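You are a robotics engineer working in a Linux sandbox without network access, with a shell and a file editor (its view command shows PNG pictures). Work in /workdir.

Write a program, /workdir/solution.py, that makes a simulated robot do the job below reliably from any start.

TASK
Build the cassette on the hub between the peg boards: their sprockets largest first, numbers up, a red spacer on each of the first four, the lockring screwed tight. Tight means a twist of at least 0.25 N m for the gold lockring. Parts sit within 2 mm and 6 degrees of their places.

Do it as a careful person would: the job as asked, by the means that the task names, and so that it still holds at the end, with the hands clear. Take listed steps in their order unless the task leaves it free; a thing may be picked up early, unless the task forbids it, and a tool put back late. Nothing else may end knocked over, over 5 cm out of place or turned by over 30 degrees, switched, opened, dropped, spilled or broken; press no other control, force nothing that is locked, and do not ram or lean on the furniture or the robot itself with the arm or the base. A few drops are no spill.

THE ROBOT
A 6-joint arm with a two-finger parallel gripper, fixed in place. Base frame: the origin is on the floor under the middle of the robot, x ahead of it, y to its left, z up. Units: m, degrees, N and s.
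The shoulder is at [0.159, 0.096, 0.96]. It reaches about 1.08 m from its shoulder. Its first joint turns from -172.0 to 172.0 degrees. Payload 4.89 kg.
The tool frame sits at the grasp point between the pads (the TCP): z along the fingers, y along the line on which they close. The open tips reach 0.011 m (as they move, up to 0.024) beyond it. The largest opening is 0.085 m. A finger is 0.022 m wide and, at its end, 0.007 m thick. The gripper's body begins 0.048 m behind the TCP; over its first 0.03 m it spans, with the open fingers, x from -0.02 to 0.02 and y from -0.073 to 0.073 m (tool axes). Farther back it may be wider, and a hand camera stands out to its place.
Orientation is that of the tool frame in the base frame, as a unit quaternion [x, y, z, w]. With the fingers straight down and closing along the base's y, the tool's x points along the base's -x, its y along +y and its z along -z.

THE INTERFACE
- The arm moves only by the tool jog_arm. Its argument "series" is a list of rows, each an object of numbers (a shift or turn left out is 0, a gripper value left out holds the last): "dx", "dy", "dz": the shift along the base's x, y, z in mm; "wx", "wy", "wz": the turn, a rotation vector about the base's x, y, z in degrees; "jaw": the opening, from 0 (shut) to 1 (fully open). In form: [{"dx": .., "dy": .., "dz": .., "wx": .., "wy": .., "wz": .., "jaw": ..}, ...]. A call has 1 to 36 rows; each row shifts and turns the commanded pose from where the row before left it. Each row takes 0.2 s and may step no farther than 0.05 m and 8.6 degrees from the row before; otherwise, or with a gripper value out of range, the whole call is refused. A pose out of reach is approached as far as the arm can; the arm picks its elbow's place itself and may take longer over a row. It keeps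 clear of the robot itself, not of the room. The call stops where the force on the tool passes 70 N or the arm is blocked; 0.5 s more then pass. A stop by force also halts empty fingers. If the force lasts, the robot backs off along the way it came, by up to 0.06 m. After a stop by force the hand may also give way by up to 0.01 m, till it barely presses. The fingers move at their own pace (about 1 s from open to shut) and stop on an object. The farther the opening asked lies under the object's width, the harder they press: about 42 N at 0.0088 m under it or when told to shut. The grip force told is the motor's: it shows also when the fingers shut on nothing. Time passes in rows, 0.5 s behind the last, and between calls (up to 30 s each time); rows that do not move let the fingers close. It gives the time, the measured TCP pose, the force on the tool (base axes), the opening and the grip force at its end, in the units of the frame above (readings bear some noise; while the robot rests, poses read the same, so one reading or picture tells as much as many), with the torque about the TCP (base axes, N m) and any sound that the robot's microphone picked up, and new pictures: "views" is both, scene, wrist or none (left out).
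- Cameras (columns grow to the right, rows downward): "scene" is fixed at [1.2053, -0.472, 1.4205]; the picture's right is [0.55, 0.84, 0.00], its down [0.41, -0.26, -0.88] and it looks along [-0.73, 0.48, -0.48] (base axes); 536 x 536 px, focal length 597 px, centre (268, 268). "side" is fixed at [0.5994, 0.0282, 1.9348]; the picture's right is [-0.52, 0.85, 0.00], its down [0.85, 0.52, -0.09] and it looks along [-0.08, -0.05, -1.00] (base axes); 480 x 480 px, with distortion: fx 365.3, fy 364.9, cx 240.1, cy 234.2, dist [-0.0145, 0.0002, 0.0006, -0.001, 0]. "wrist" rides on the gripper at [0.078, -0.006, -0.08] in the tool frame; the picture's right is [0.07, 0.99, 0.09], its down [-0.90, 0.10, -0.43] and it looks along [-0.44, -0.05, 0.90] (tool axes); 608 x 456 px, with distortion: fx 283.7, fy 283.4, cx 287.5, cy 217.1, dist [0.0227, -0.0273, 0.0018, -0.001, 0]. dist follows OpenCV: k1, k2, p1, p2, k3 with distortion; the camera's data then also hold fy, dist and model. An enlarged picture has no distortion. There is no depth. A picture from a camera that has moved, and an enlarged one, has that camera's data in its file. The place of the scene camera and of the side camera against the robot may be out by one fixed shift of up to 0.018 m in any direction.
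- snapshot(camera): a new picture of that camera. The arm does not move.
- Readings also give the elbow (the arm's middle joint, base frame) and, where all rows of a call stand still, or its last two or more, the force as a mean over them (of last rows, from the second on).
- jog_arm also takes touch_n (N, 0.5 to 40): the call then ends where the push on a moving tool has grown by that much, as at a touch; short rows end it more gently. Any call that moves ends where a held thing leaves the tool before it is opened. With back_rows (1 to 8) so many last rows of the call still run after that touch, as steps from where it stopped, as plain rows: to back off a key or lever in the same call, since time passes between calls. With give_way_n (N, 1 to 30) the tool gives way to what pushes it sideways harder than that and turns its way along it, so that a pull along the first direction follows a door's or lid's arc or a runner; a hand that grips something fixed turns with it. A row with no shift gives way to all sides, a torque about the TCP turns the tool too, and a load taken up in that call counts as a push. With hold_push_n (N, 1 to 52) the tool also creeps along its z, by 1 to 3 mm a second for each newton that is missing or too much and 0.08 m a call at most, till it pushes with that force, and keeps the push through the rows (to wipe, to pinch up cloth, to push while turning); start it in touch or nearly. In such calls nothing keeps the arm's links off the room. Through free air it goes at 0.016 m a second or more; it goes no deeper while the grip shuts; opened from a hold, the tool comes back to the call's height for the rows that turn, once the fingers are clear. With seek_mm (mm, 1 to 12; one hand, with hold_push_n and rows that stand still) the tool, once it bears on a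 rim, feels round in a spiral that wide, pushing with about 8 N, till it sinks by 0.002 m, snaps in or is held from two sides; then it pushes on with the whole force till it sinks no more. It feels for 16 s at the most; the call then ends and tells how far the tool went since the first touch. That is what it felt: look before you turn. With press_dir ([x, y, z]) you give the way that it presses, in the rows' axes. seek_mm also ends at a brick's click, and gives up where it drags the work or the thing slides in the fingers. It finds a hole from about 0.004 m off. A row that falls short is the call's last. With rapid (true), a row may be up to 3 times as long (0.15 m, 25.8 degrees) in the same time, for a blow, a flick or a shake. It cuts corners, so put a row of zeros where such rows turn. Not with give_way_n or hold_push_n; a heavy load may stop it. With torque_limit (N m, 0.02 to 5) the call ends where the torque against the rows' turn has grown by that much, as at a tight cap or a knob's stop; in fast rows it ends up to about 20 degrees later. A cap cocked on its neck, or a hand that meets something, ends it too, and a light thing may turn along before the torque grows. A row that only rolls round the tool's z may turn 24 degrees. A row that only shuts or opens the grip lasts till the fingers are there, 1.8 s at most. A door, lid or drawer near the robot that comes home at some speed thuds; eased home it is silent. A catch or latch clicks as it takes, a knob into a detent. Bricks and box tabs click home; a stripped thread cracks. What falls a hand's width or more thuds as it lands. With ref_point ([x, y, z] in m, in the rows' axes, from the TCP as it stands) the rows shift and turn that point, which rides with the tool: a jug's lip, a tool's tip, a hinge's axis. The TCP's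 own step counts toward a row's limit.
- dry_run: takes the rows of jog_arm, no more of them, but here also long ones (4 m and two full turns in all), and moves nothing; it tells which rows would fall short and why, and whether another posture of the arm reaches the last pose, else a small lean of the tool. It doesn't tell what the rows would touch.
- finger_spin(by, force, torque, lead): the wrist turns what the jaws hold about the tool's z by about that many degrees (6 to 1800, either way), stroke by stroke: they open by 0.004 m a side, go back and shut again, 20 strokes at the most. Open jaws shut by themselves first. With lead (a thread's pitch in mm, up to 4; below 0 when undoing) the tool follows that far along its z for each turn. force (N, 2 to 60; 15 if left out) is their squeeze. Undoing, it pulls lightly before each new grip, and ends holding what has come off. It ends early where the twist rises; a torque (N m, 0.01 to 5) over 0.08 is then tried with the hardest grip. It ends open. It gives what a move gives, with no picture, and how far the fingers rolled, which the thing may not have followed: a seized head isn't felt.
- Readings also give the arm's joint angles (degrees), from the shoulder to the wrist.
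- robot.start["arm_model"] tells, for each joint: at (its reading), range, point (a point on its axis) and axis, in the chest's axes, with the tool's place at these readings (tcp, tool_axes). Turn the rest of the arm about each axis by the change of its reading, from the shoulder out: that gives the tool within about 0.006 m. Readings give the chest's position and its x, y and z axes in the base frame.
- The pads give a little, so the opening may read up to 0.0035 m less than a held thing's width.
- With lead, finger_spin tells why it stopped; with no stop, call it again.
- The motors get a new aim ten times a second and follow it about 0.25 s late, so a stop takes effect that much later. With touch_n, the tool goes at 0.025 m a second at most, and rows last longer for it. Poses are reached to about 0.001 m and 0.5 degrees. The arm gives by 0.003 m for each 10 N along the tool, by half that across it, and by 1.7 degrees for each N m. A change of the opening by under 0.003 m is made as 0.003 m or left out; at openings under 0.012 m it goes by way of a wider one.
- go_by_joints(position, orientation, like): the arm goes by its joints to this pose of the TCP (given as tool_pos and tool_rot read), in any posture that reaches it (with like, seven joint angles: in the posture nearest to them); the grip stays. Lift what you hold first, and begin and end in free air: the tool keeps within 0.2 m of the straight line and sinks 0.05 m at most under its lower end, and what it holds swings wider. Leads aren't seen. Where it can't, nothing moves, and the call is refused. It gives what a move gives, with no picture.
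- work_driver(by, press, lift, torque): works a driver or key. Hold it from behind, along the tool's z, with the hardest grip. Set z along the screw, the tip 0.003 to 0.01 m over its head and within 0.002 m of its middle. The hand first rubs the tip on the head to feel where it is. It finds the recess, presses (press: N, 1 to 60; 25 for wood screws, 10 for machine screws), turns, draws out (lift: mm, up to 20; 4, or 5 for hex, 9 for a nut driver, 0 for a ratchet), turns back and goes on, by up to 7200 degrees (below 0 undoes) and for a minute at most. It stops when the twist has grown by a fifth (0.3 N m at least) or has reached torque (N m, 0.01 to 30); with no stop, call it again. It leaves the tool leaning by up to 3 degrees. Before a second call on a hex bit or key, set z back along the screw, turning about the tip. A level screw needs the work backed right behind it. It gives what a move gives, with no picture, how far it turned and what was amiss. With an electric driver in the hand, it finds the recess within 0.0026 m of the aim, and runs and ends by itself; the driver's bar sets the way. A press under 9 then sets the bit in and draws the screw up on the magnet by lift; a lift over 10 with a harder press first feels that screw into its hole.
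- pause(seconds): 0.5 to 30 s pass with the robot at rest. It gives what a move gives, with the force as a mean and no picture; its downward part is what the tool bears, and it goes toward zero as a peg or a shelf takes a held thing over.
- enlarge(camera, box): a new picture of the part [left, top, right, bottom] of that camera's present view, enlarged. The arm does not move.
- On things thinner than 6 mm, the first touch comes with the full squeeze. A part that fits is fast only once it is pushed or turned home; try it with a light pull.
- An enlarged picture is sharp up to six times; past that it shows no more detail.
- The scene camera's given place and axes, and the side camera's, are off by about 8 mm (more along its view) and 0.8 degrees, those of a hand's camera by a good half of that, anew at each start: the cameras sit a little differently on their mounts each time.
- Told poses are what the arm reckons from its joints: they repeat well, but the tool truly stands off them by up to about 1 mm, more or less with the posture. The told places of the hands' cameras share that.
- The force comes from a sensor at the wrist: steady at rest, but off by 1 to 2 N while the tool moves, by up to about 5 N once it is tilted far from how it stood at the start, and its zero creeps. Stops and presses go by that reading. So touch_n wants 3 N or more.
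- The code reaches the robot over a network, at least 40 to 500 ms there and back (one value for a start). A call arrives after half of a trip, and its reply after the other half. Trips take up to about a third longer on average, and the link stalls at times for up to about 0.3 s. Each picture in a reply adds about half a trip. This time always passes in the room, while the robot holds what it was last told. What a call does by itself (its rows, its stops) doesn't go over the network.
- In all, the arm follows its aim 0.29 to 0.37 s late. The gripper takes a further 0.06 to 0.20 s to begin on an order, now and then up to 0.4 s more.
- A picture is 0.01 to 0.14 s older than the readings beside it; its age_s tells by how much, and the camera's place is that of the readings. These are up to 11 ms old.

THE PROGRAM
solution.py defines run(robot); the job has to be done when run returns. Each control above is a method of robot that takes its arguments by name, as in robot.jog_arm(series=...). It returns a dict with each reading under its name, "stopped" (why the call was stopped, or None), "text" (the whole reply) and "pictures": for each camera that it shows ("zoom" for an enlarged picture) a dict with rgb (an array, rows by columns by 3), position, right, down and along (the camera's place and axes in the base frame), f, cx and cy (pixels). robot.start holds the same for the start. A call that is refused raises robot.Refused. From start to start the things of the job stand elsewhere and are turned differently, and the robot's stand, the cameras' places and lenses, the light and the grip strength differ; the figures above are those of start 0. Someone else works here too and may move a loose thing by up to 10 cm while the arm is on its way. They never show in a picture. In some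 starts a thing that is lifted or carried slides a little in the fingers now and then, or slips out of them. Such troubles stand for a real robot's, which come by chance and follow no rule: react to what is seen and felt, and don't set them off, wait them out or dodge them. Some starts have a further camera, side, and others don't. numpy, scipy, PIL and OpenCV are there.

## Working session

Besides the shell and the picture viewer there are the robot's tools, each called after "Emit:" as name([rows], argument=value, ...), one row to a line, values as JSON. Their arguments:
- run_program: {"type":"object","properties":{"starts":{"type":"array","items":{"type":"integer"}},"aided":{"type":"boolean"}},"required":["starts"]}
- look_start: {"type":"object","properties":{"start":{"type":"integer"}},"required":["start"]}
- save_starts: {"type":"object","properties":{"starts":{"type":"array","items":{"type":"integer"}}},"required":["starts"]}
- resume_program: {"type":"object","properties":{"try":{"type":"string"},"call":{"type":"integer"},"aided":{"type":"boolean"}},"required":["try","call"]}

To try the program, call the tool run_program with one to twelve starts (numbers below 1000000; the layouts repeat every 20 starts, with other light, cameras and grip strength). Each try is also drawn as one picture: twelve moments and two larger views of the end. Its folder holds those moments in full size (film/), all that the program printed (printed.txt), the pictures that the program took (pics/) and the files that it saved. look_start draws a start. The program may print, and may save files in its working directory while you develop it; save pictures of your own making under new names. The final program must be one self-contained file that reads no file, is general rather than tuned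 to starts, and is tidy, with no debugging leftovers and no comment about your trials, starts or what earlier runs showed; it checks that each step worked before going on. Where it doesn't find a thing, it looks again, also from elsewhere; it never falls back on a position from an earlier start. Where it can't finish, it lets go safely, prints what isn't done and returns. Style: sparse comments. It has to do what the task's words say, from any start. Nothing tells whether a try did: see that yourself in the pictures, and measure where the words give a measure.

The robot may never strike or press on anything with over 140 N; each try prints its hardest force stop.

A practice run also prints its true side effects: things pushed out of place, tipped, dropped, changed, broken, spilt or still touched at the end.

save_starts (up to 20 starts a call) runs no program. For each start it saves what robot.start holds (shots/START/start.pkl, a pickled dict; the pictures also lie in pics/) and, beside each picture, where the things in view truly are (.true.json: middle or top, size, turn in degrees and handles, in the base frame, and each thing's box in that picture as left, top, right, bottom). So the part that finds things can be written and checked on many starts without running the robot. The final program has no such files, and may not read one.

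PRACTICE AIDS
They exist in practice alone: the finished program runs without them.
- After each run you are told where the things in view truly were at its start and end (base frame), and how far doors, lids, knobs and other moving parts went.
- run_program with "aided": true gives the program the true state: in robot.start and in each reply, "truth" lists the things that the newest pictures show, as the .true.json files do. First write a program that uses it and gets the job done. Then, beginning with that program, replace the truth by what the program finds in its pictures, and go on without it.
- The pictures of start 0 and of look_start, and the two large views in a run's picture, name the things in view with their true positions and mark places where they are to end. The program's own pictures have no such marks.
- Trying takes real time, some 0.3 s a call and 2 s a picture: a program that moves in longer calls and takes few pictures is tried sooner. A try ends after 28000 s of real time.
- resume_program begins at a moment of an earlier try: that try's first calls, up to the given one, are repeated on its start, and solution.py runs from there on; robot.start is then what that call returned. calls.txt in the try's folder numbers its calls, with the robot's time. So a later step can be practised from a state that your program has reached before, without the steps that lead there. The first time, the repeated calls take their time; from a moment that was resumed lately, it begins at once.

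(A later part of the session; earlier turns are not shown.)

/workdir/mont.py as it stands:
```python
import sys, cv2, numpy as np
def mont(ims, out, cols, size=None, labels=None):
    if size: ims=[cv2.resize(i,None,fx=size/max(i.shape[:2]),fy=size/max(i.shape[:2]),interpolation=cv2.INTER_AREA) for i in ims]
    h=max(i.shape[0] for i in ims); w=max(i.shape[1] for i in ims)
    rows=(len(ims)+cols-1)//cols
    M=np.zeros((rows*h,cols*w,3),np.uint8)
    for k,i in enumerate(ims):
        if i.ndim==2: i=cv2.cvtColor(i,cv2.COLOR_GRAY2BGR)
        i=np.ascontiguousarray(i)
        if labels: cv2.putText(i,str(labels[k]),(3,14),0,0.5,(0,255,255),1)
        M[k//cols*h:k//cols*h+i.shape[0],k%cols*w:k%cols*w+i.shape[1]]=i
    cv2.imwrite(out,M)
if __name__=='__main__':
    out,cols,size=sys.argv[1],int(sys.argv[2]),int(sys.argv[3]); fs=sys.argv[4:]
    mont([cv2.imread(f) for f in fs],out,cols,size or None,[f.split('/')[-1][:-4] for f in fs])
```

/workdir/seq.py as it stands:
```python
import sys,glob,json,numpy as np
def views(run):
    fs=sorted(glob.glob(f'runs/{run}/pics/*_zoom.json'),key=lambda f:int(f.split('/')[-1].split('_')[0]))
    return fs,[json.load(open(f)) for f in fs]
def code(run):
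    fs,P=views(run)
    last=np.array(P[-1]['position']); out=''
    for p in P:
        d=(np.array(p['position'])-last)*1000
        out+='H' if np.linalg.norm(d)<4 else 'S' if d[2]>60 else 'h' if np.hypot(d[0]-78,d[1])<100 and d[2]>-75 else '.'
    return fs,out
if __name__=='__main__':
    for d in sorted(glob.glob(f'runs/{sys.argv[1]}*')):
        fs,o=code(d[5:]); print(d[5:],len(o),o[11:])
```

View /workdir/view/e89.png

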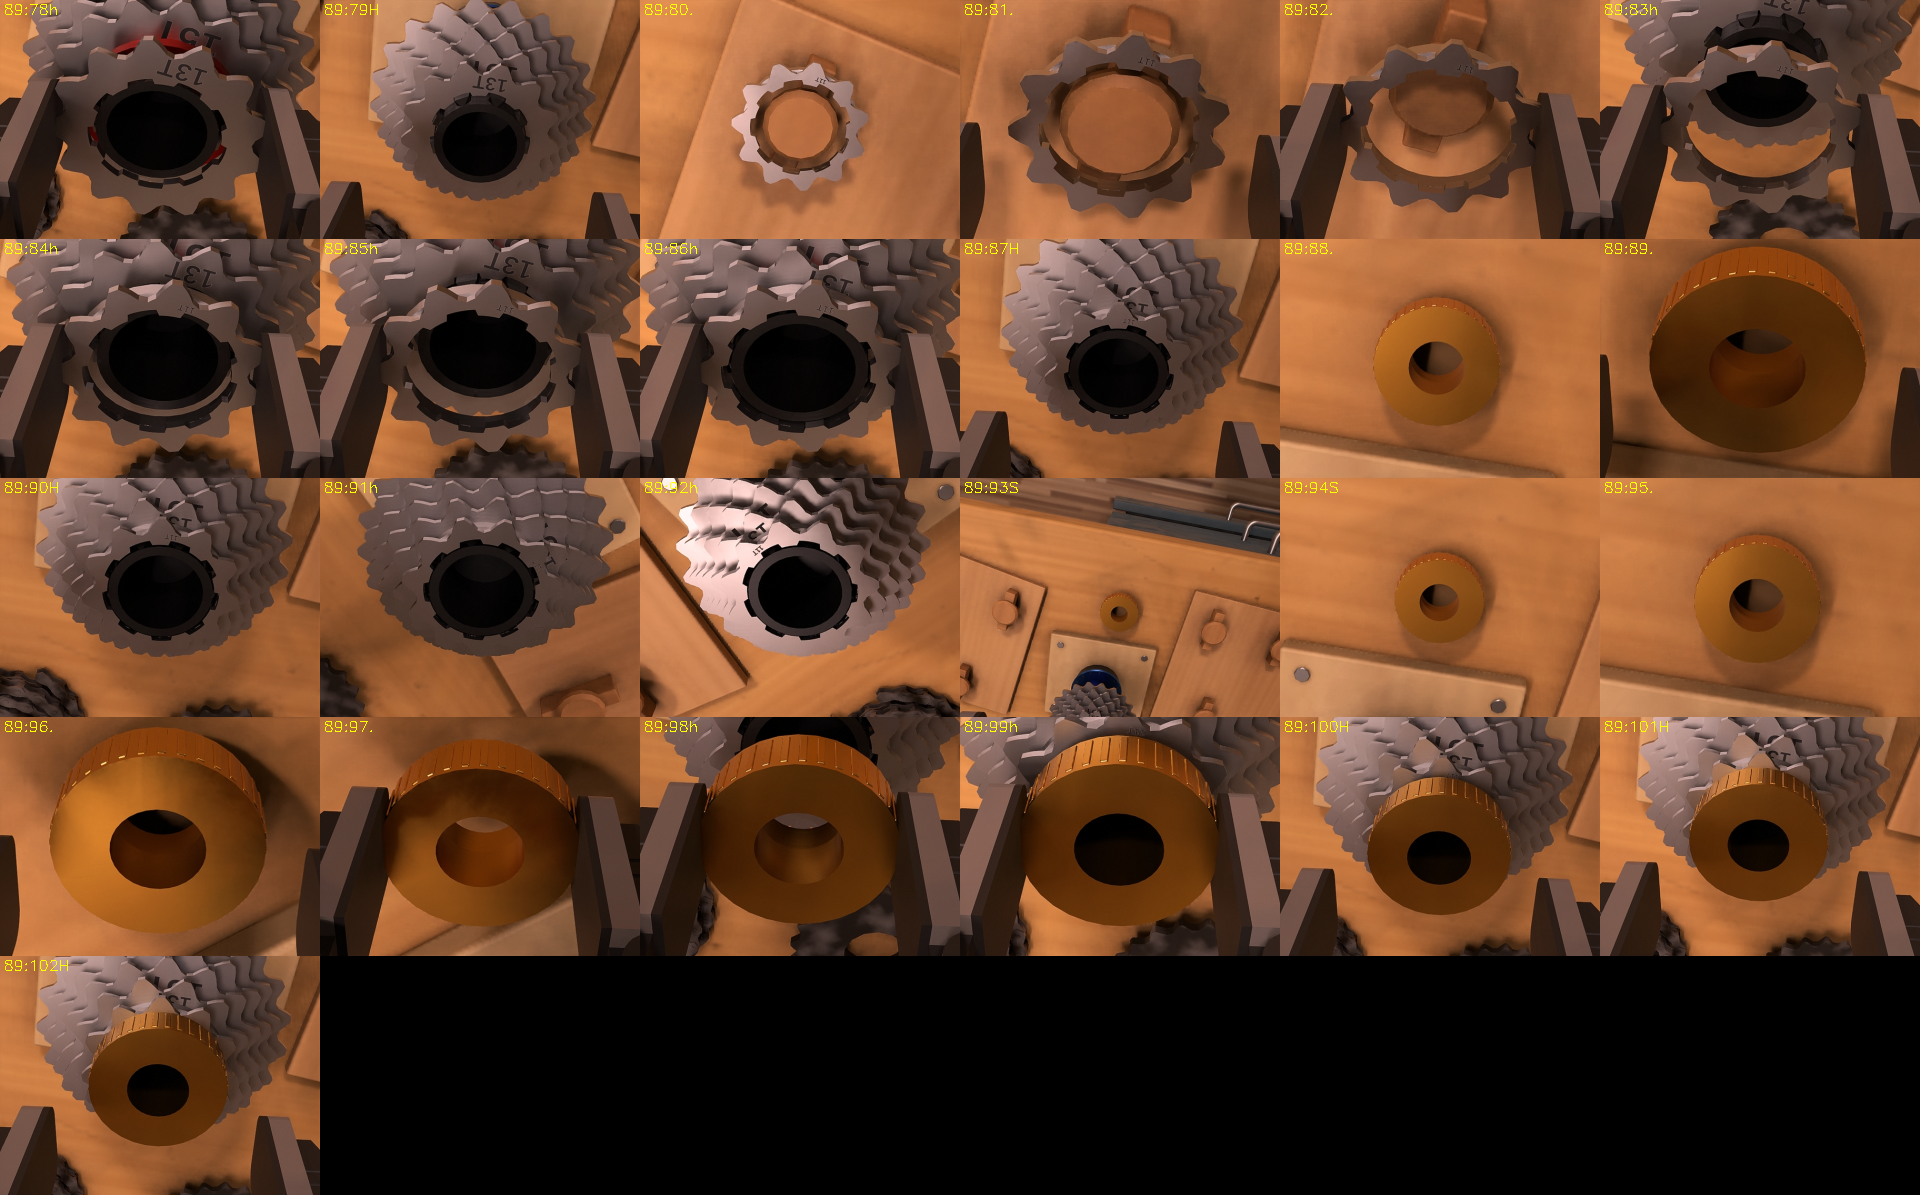

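View /workdir/view/e93.png

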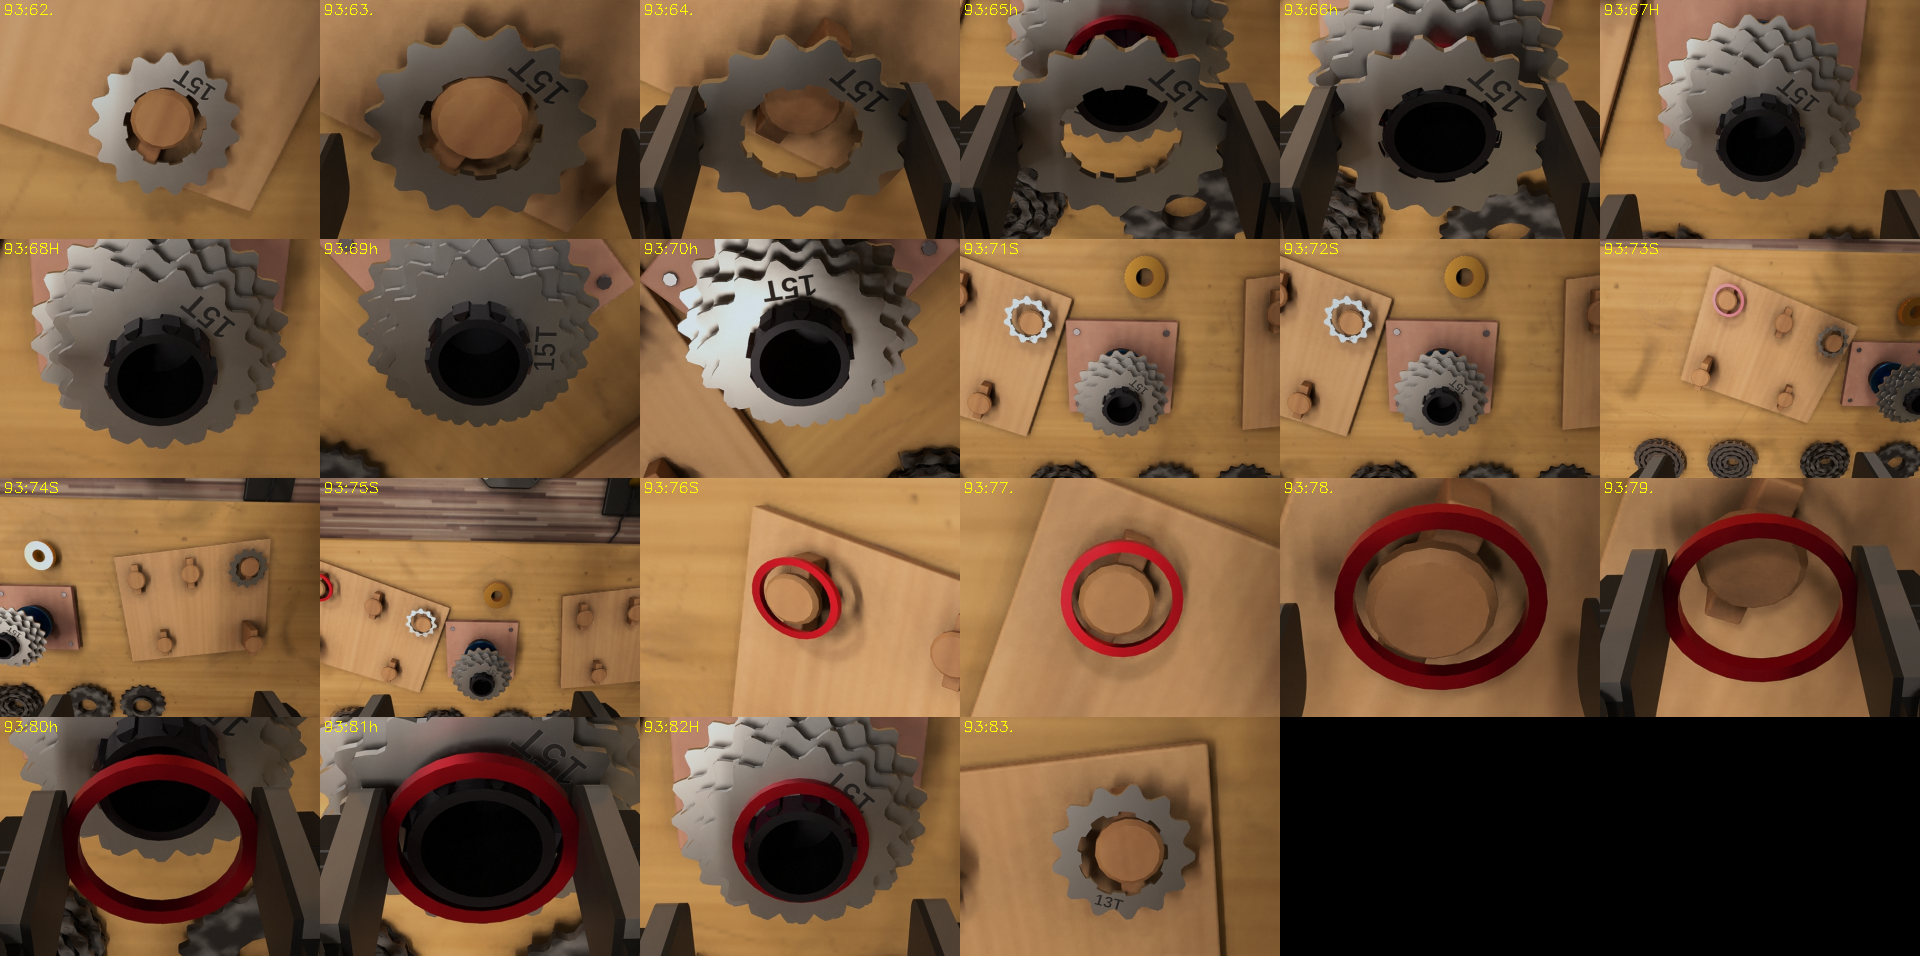

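View /workdir/view/e96.png

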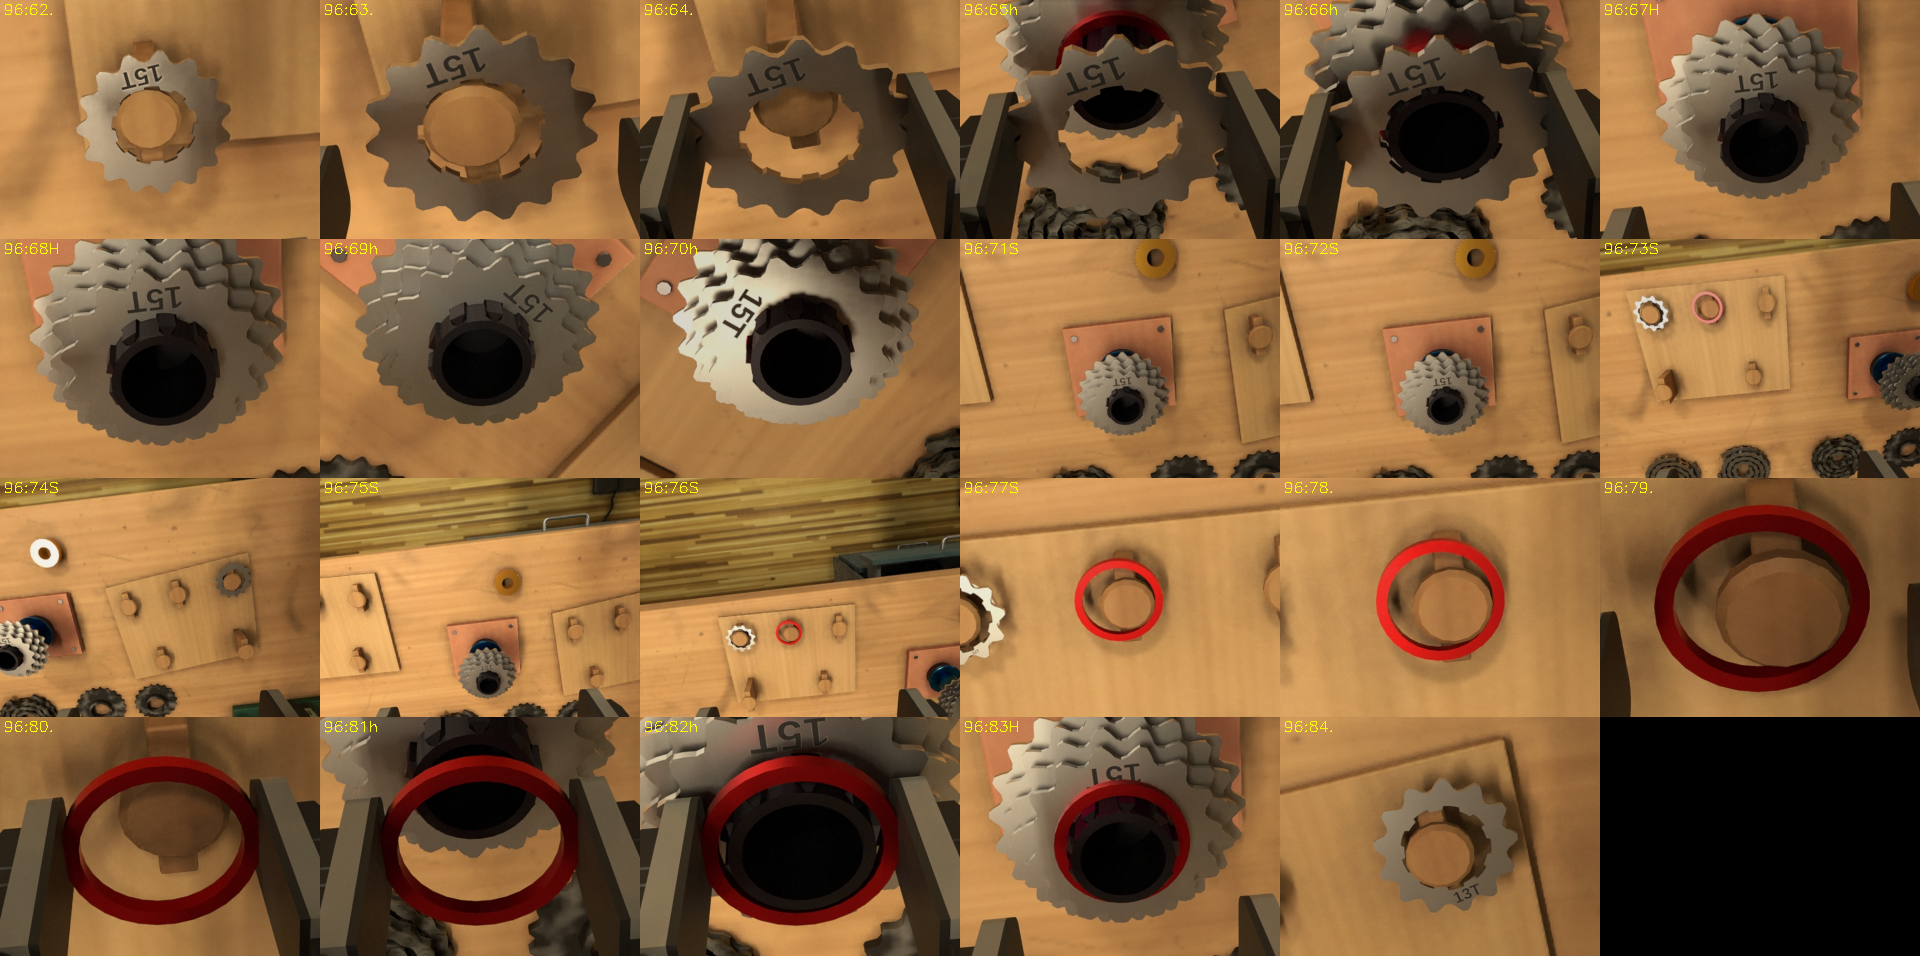

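View /workdir/view/e98a.png

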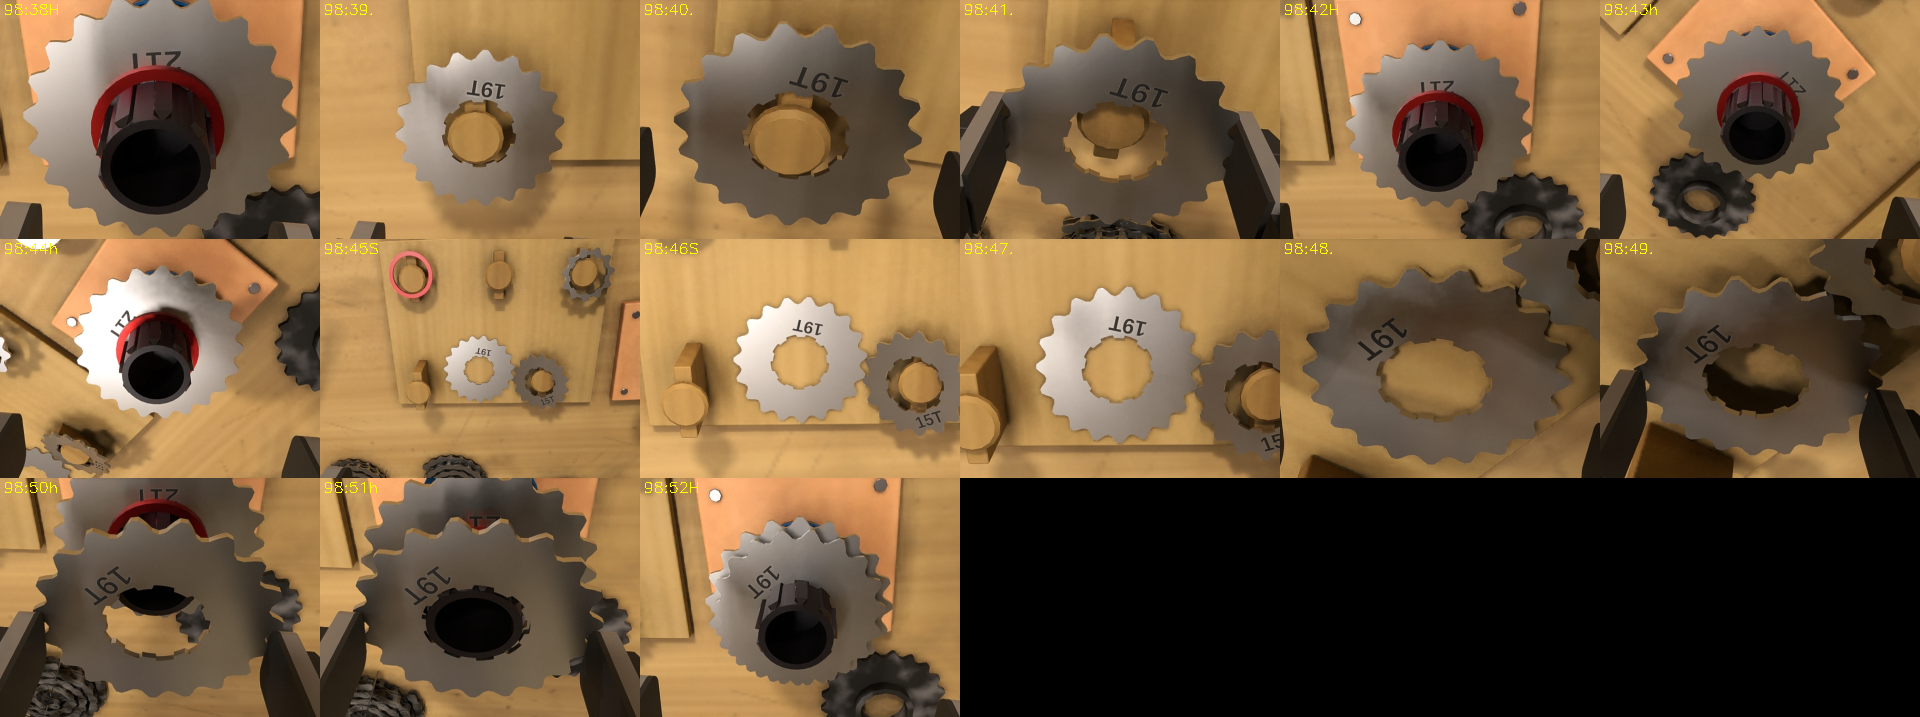

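View /workdir/view/e98b.png

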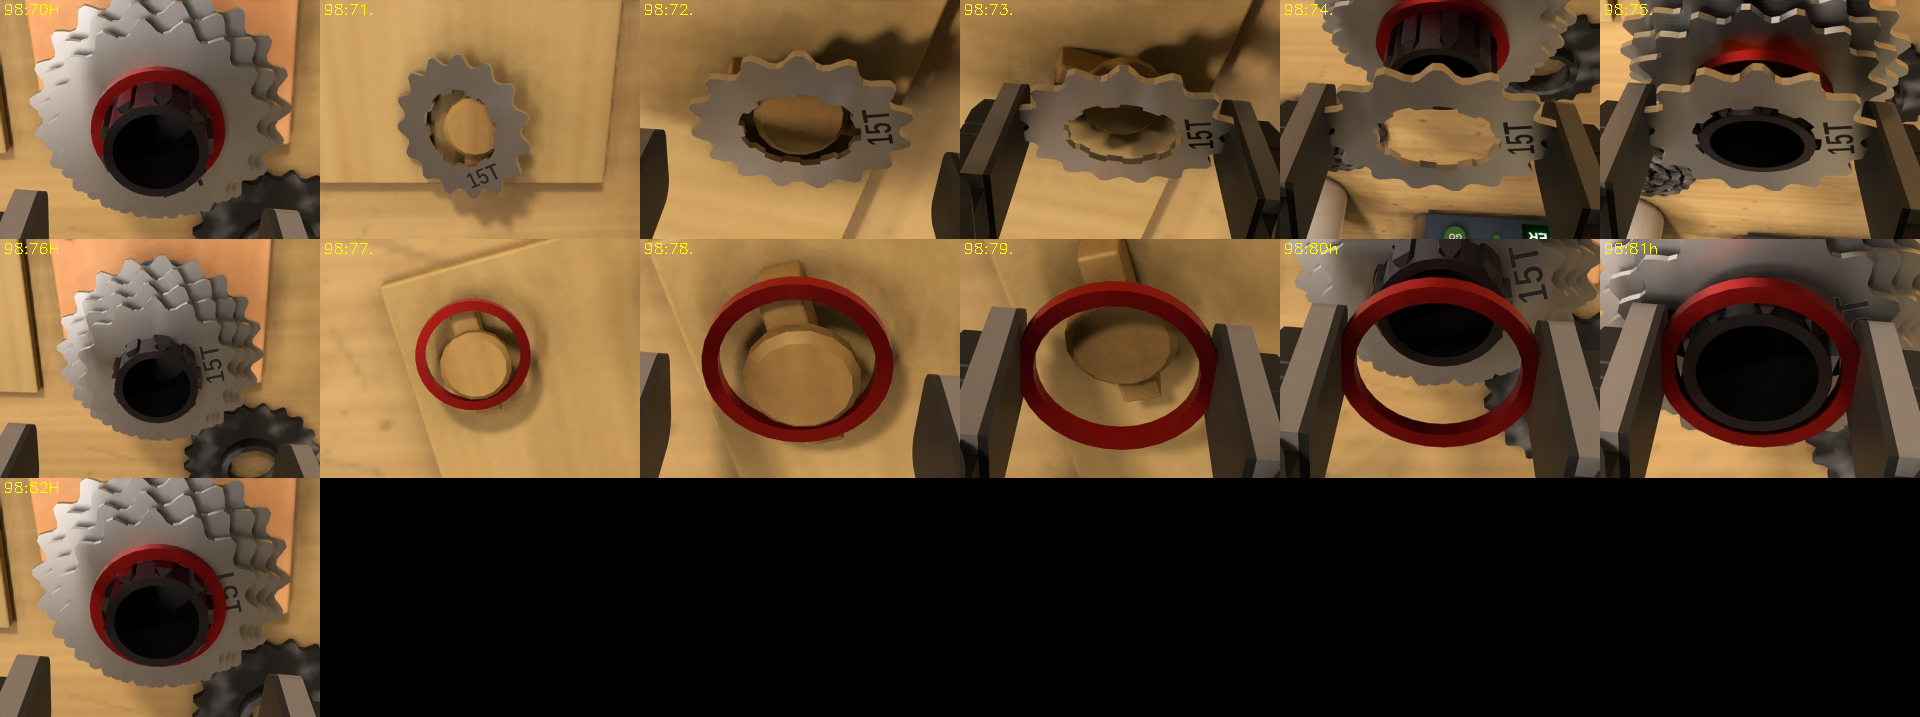

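```bash
cd /workdir && md5sum solution.py final_c.py runs/034_start99/solution.py && python3 - <<'E'
from seq import *
from mont import mont
import cv2
starts=[86,87,89,90,92,93,94,95,96,97,98,99]
extra={89:[90],93:[68],96:[68],98:[42]}
for name,grp in (('a',starts[:6]),('b',starts[6:])):
    ims=[];lab=[]
    for s in grp:
        fs,o=code(f'034_start{s}')
        H=[i for i,c in enumerate(o) if c=='H' and i>25 and i not in extra.get(s,[])]
        for k in (0,2,4,6,8,9):
            i=H[k]-1
            ims.append(cv2.imread(fs[i][:-5]+'.png'));lab.append(f'{s}:{i}')
        ims.append(cv2.imread(fs[-1][:-5]+'.png'));lab.append(f'{s}:end')
    ims=[np.clip(255*(i/255.)**0.65,0,255).astype(np.uint8) for i in ims]
    mont(ims,f'view/n{name}.png',7,285,lab)
ims=[];lab=[]
for s in starts:
    fs,o=code(f'034_start{s}')
    H=[i for i,c in enumerate(o) if c=='H' and i>25 and i not in extra.get(s,[])]
    i=H[9]-1
    ims.append(np.clip(255*(cv2.imread(fs[i][:-5]+'.png')[50:430,70:540]/255.)**0.6,0,255).astype(np.uint8));lab.append(f'{s}:{i}')
mont(ims,'view/n11.png',4,None,lab)
fs,o=code('034_start89'); print(fs[88],fs[89],fs[90])
E
grep -n "" runs/034_start89/calls.txt | awk '{print}' | tail -150 | head -90
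```

```text
58b73c3cd4e4194f770eff1ad1f184b6  solution.py
58b73c3cd4e4194f770eff1ad1f184b6  final_c.py
58b73c3cd4e4194f770eff1ad1f184b6  runs/034_start99/solution.py
runs/034_start89/pics/285_zoom.json runs/034_start89/pics/288_zoom.json runs/034_start89/pics/297_zoom.json
158:158 376.7 s jog_arm
159:159 379.4 s jog_arm
160:160 379.7 s enlarge
161:161 383.6 s jog_arm
162:162 383.8 s enlarge
163:163 385.7 s jog_arm
164:164 388.8 s jog_arm
165:165 389.0 s enlarge
166:166 390.8 s jog_arm
167:167 393.5 s jog_arm
168:168 395.4 s jog_arm
169:169 401.3 s jog_arm
170:170 401.5 s enlarge
171:171 405.2 s jog_arm
172:172 405.4 s enlarge
173:173 407.8 s jog_arm
174:174 411.5 s jog_arm
175:175 411.8 s enlarge
176:176 413.9 s jog_arm
177:177 415.4 s jog_arm
178:178 418.0 s jog_arm
179:179 418.4 s enlarge
180:180 434.6 s jog_arm
181:181 434.8 s enlarge
182:182 436.8 s jog_arm
183:183 440.0 s jog_arm
184:184 440.3 s enlarge
185:185 442.0 s jog_arm
186:186 444.4 s jog_arm
187:187 446.4 s jog_arm
188:188 452.3 s jog_arm
189:189 452.5 s enlarge
190:190 456.5 s jog_arm
191:191 456.7 s enlarge
192:192 459.1 s jog_arm
193:193 460.7 s jog_arm
194:194 462.2 s jog_arm
195:195 465.1 s jog_arm
196:196 465.4 s enlarge
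197:197 467.2 s jog_arm
198:198 468.7 s jog_arm
199:199 471.3 s jog_arm
200:200 471.5 s enlarge
201:201 476.6 s jog_arm
202:202 476.9 s enlarge
203:203 478.6 s jog_arm
204:204 481.8 s jog_arm
205:205 482.0 s enlarge
206:206 483.9 s jog_arm
207:207 486.3 s jog_arm
208:208 488.2 s jog_arm
209:209 494.1 s jog_arm
210:210 494.4 s enlarge
211:211 499.2 s jog_arm
212:212 499.5 s enlarge
213:213 502.0 s jog_arm
214:214 504.2 s jog_arm
215:215 504.4 s enlarge
216:216 506.1 s jog_arm
217:217 508.1 s jog_arm
218:218 510.8 s jog_arm
219:219 511.0 s enlarge
220:220 526.4 s jog_arm
221:221 526.6 s enlarge
222:222 529.2 s jog_arm
223:223 532.4 s jog_arm
224:224 532.6 s enlarge
225:225 542.7 s jog_arm
226:226 545.0 s jog_arm
227:227 546.8 s jog_arm
228:228 552.8 s jog_arm
229:229 553.0 s enlarge
230:230 566.3 s jog_arm
231:231 566.6 s enlarge
232:232 568.9 s jog_arm
233:233 571.6 s jog_arm
234:234 571.9 s enlarge
235:235 574.2 s jog_arm
236:236 574.5 s enlarge
237:237 576.2 s jog_arm
238:238 578.9 s jog_arm
239:239 579.2 s enlarge
240:240 580.9 s jog_arm
241:241 582.5 s jog_arm
242:242 585.2 s jog_arm
243:243 585.4 s enlarge
244:244 589.5 s jog_arm
245:245 589.7 s enlarge
246:246 591.8 s jog_arm
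247:247 594.9 s jog_arm
```

View /workdir/view/na.png

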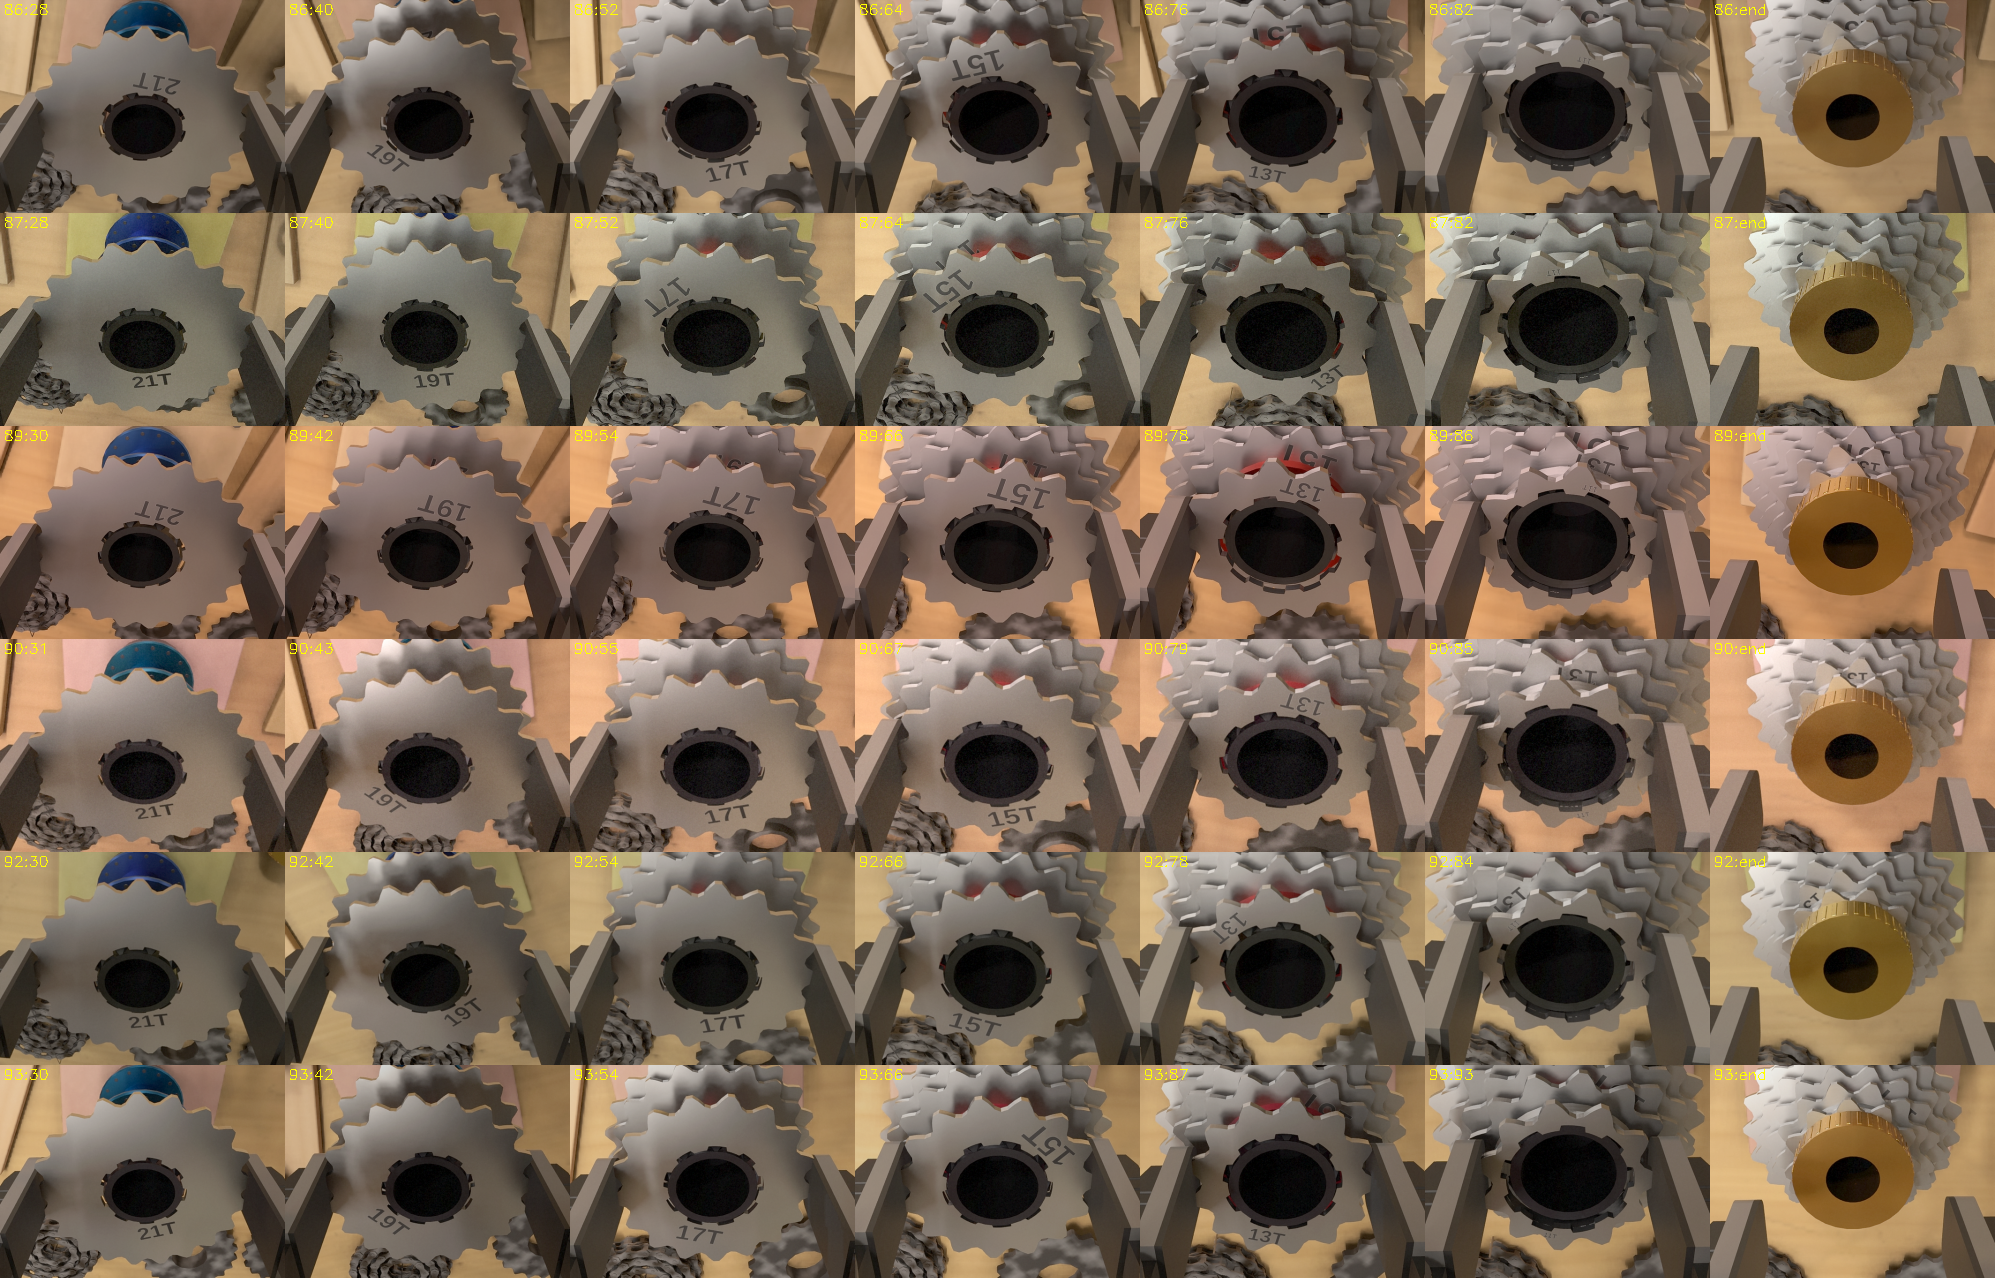

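View /workdir/view/nb.png

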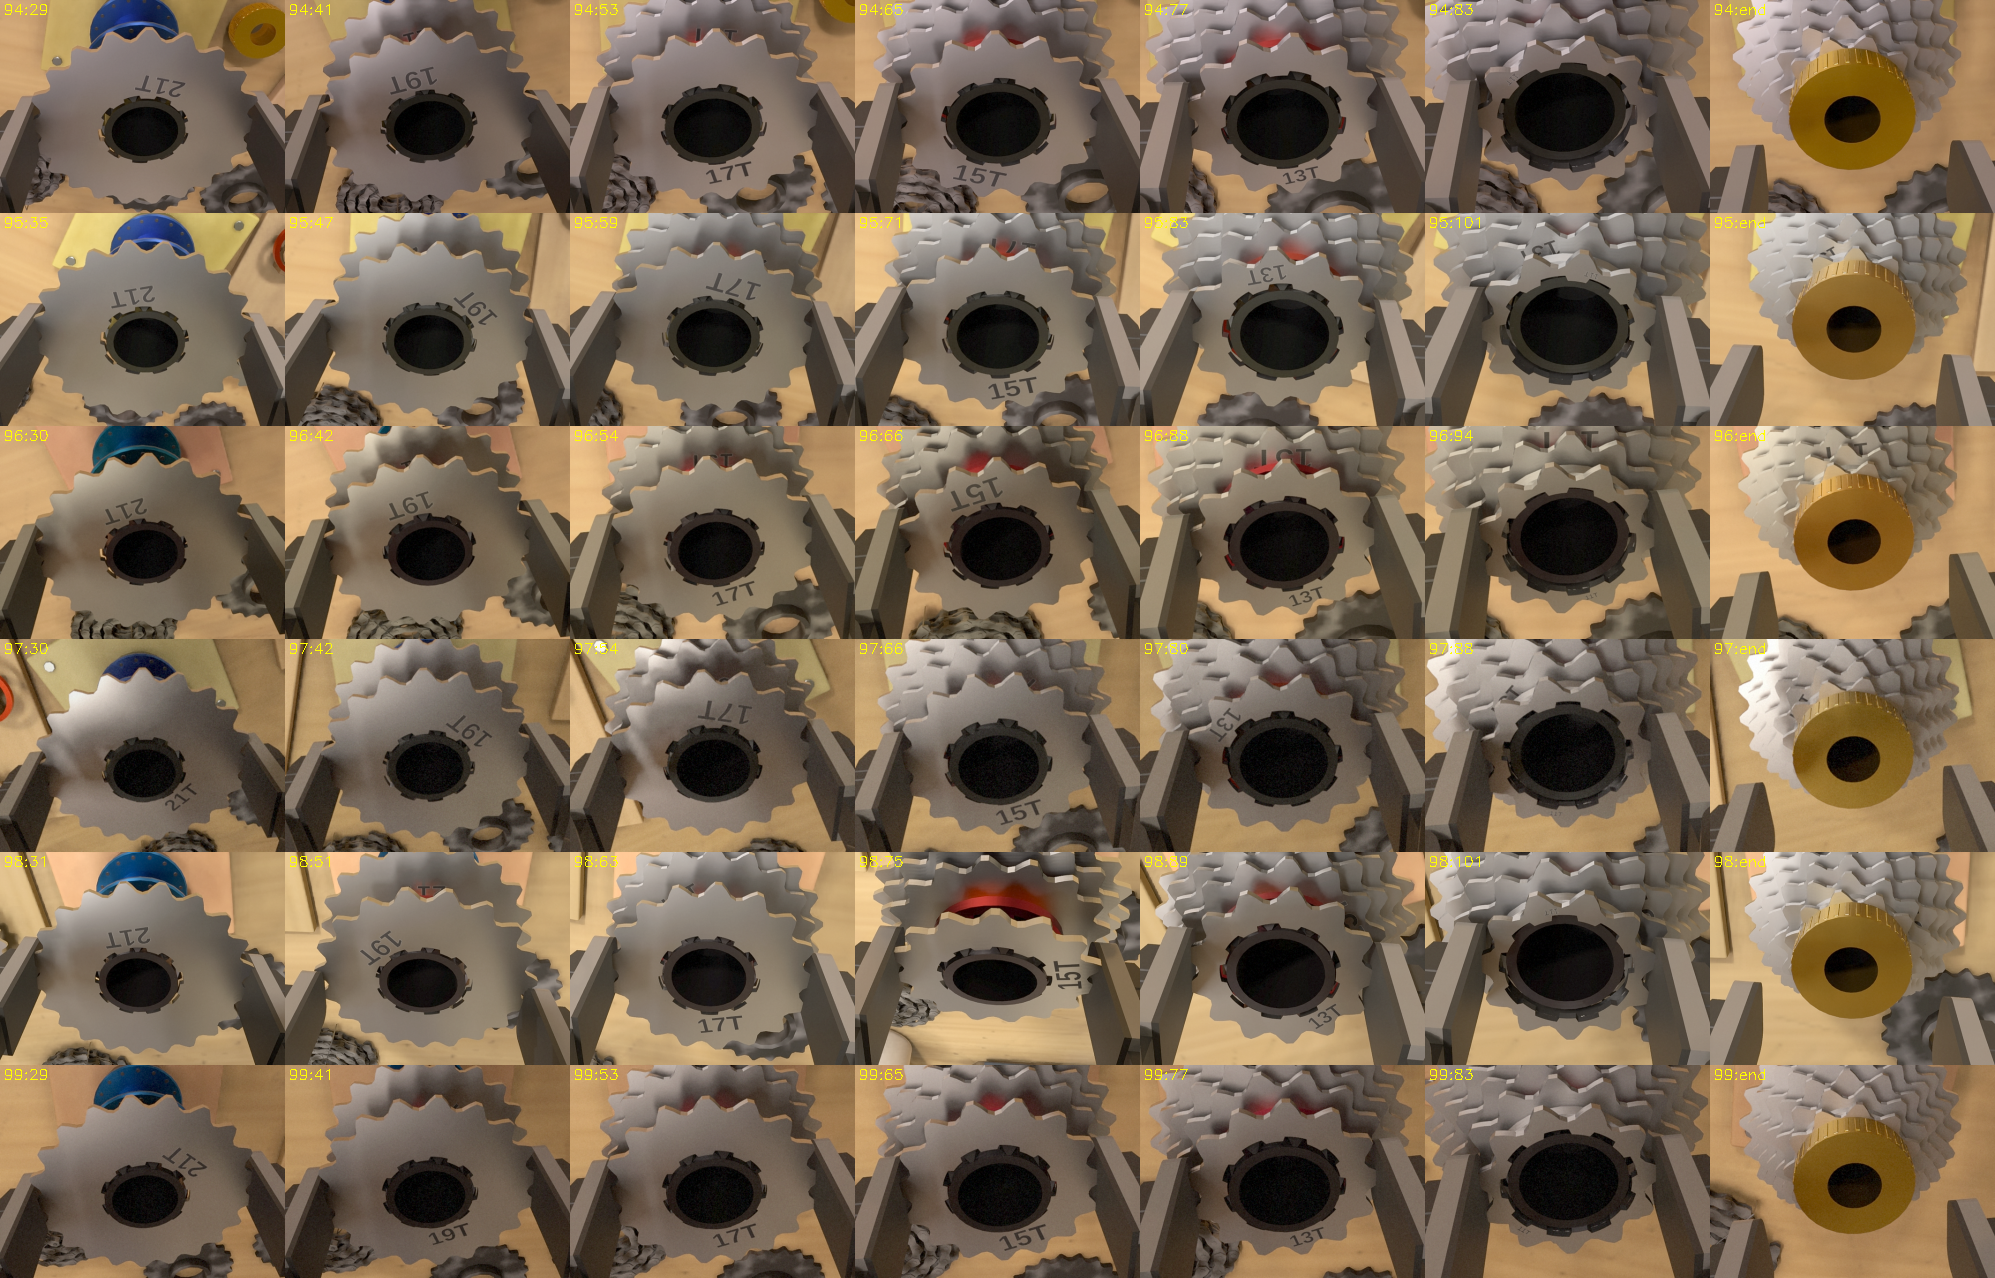

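View /workdir/view/n11.png

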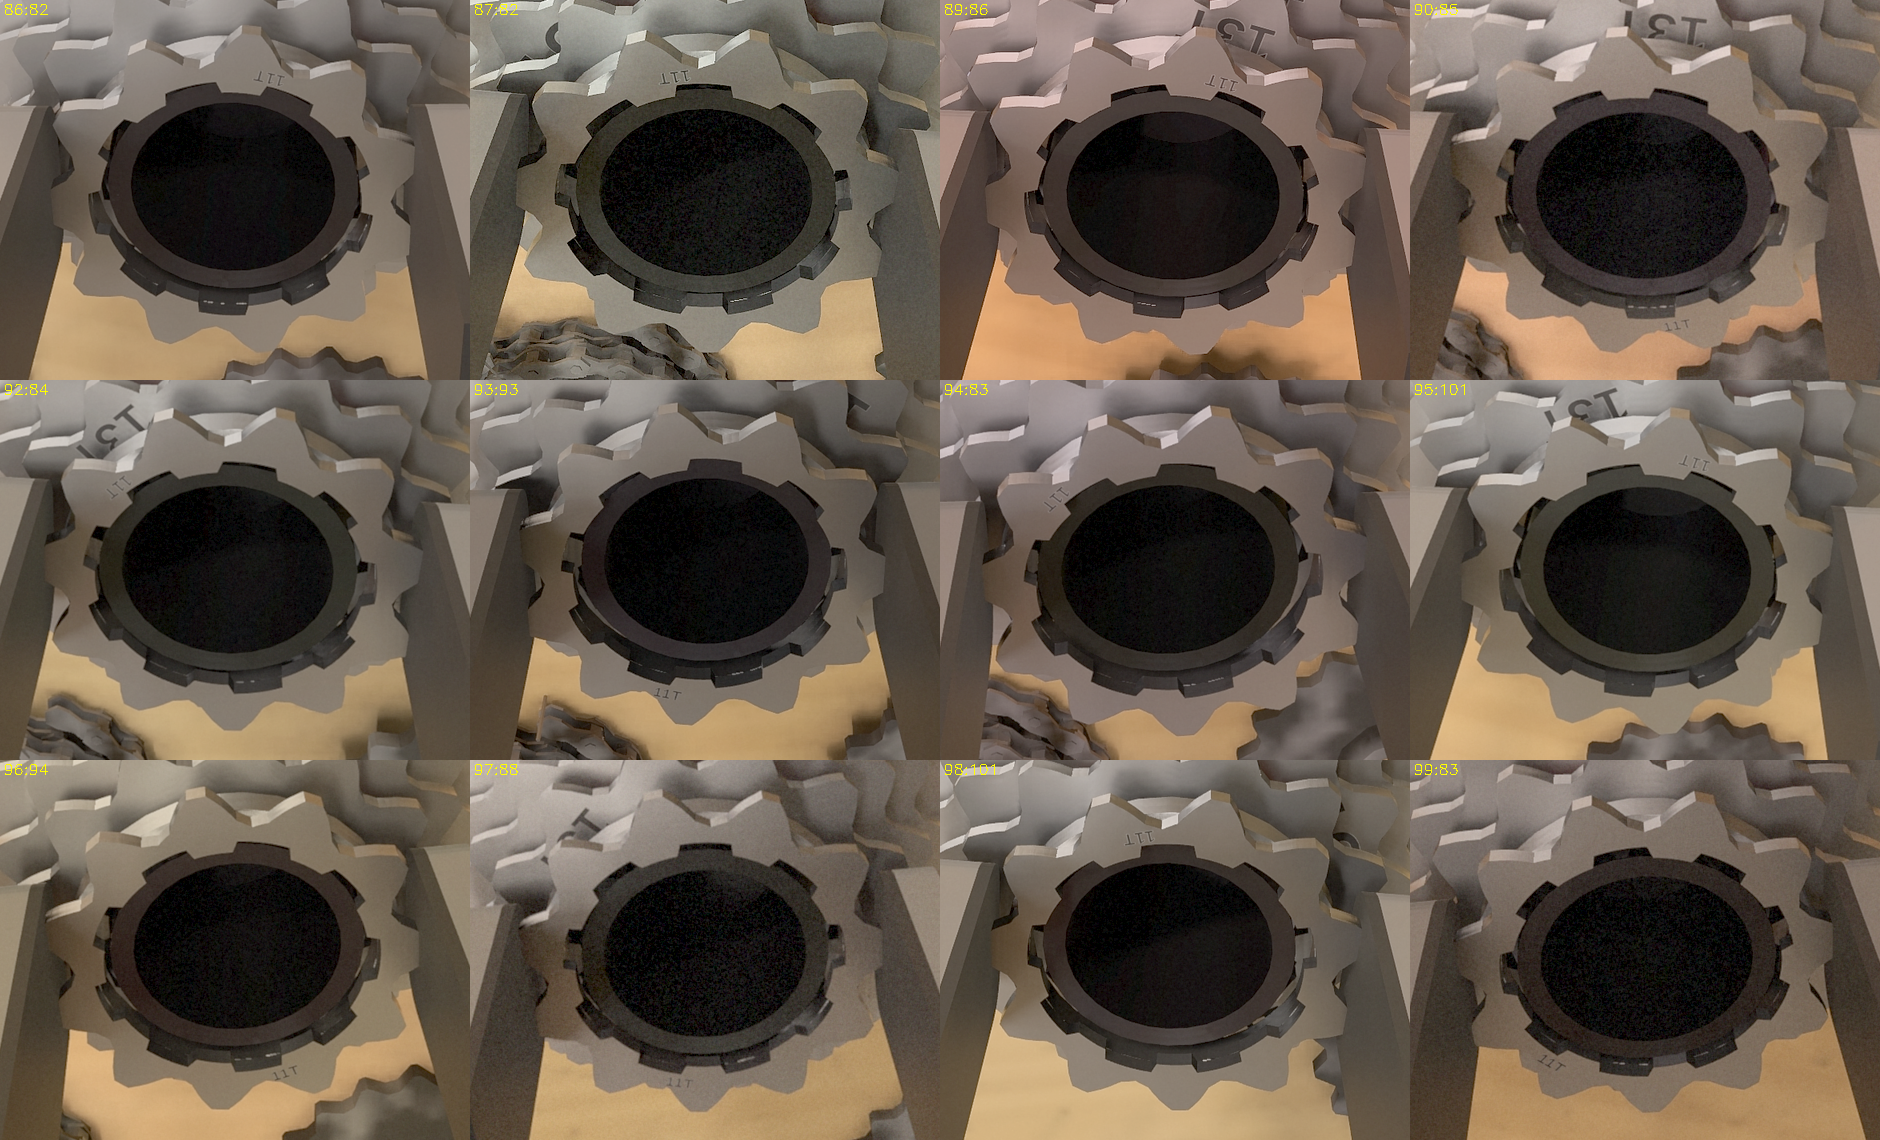

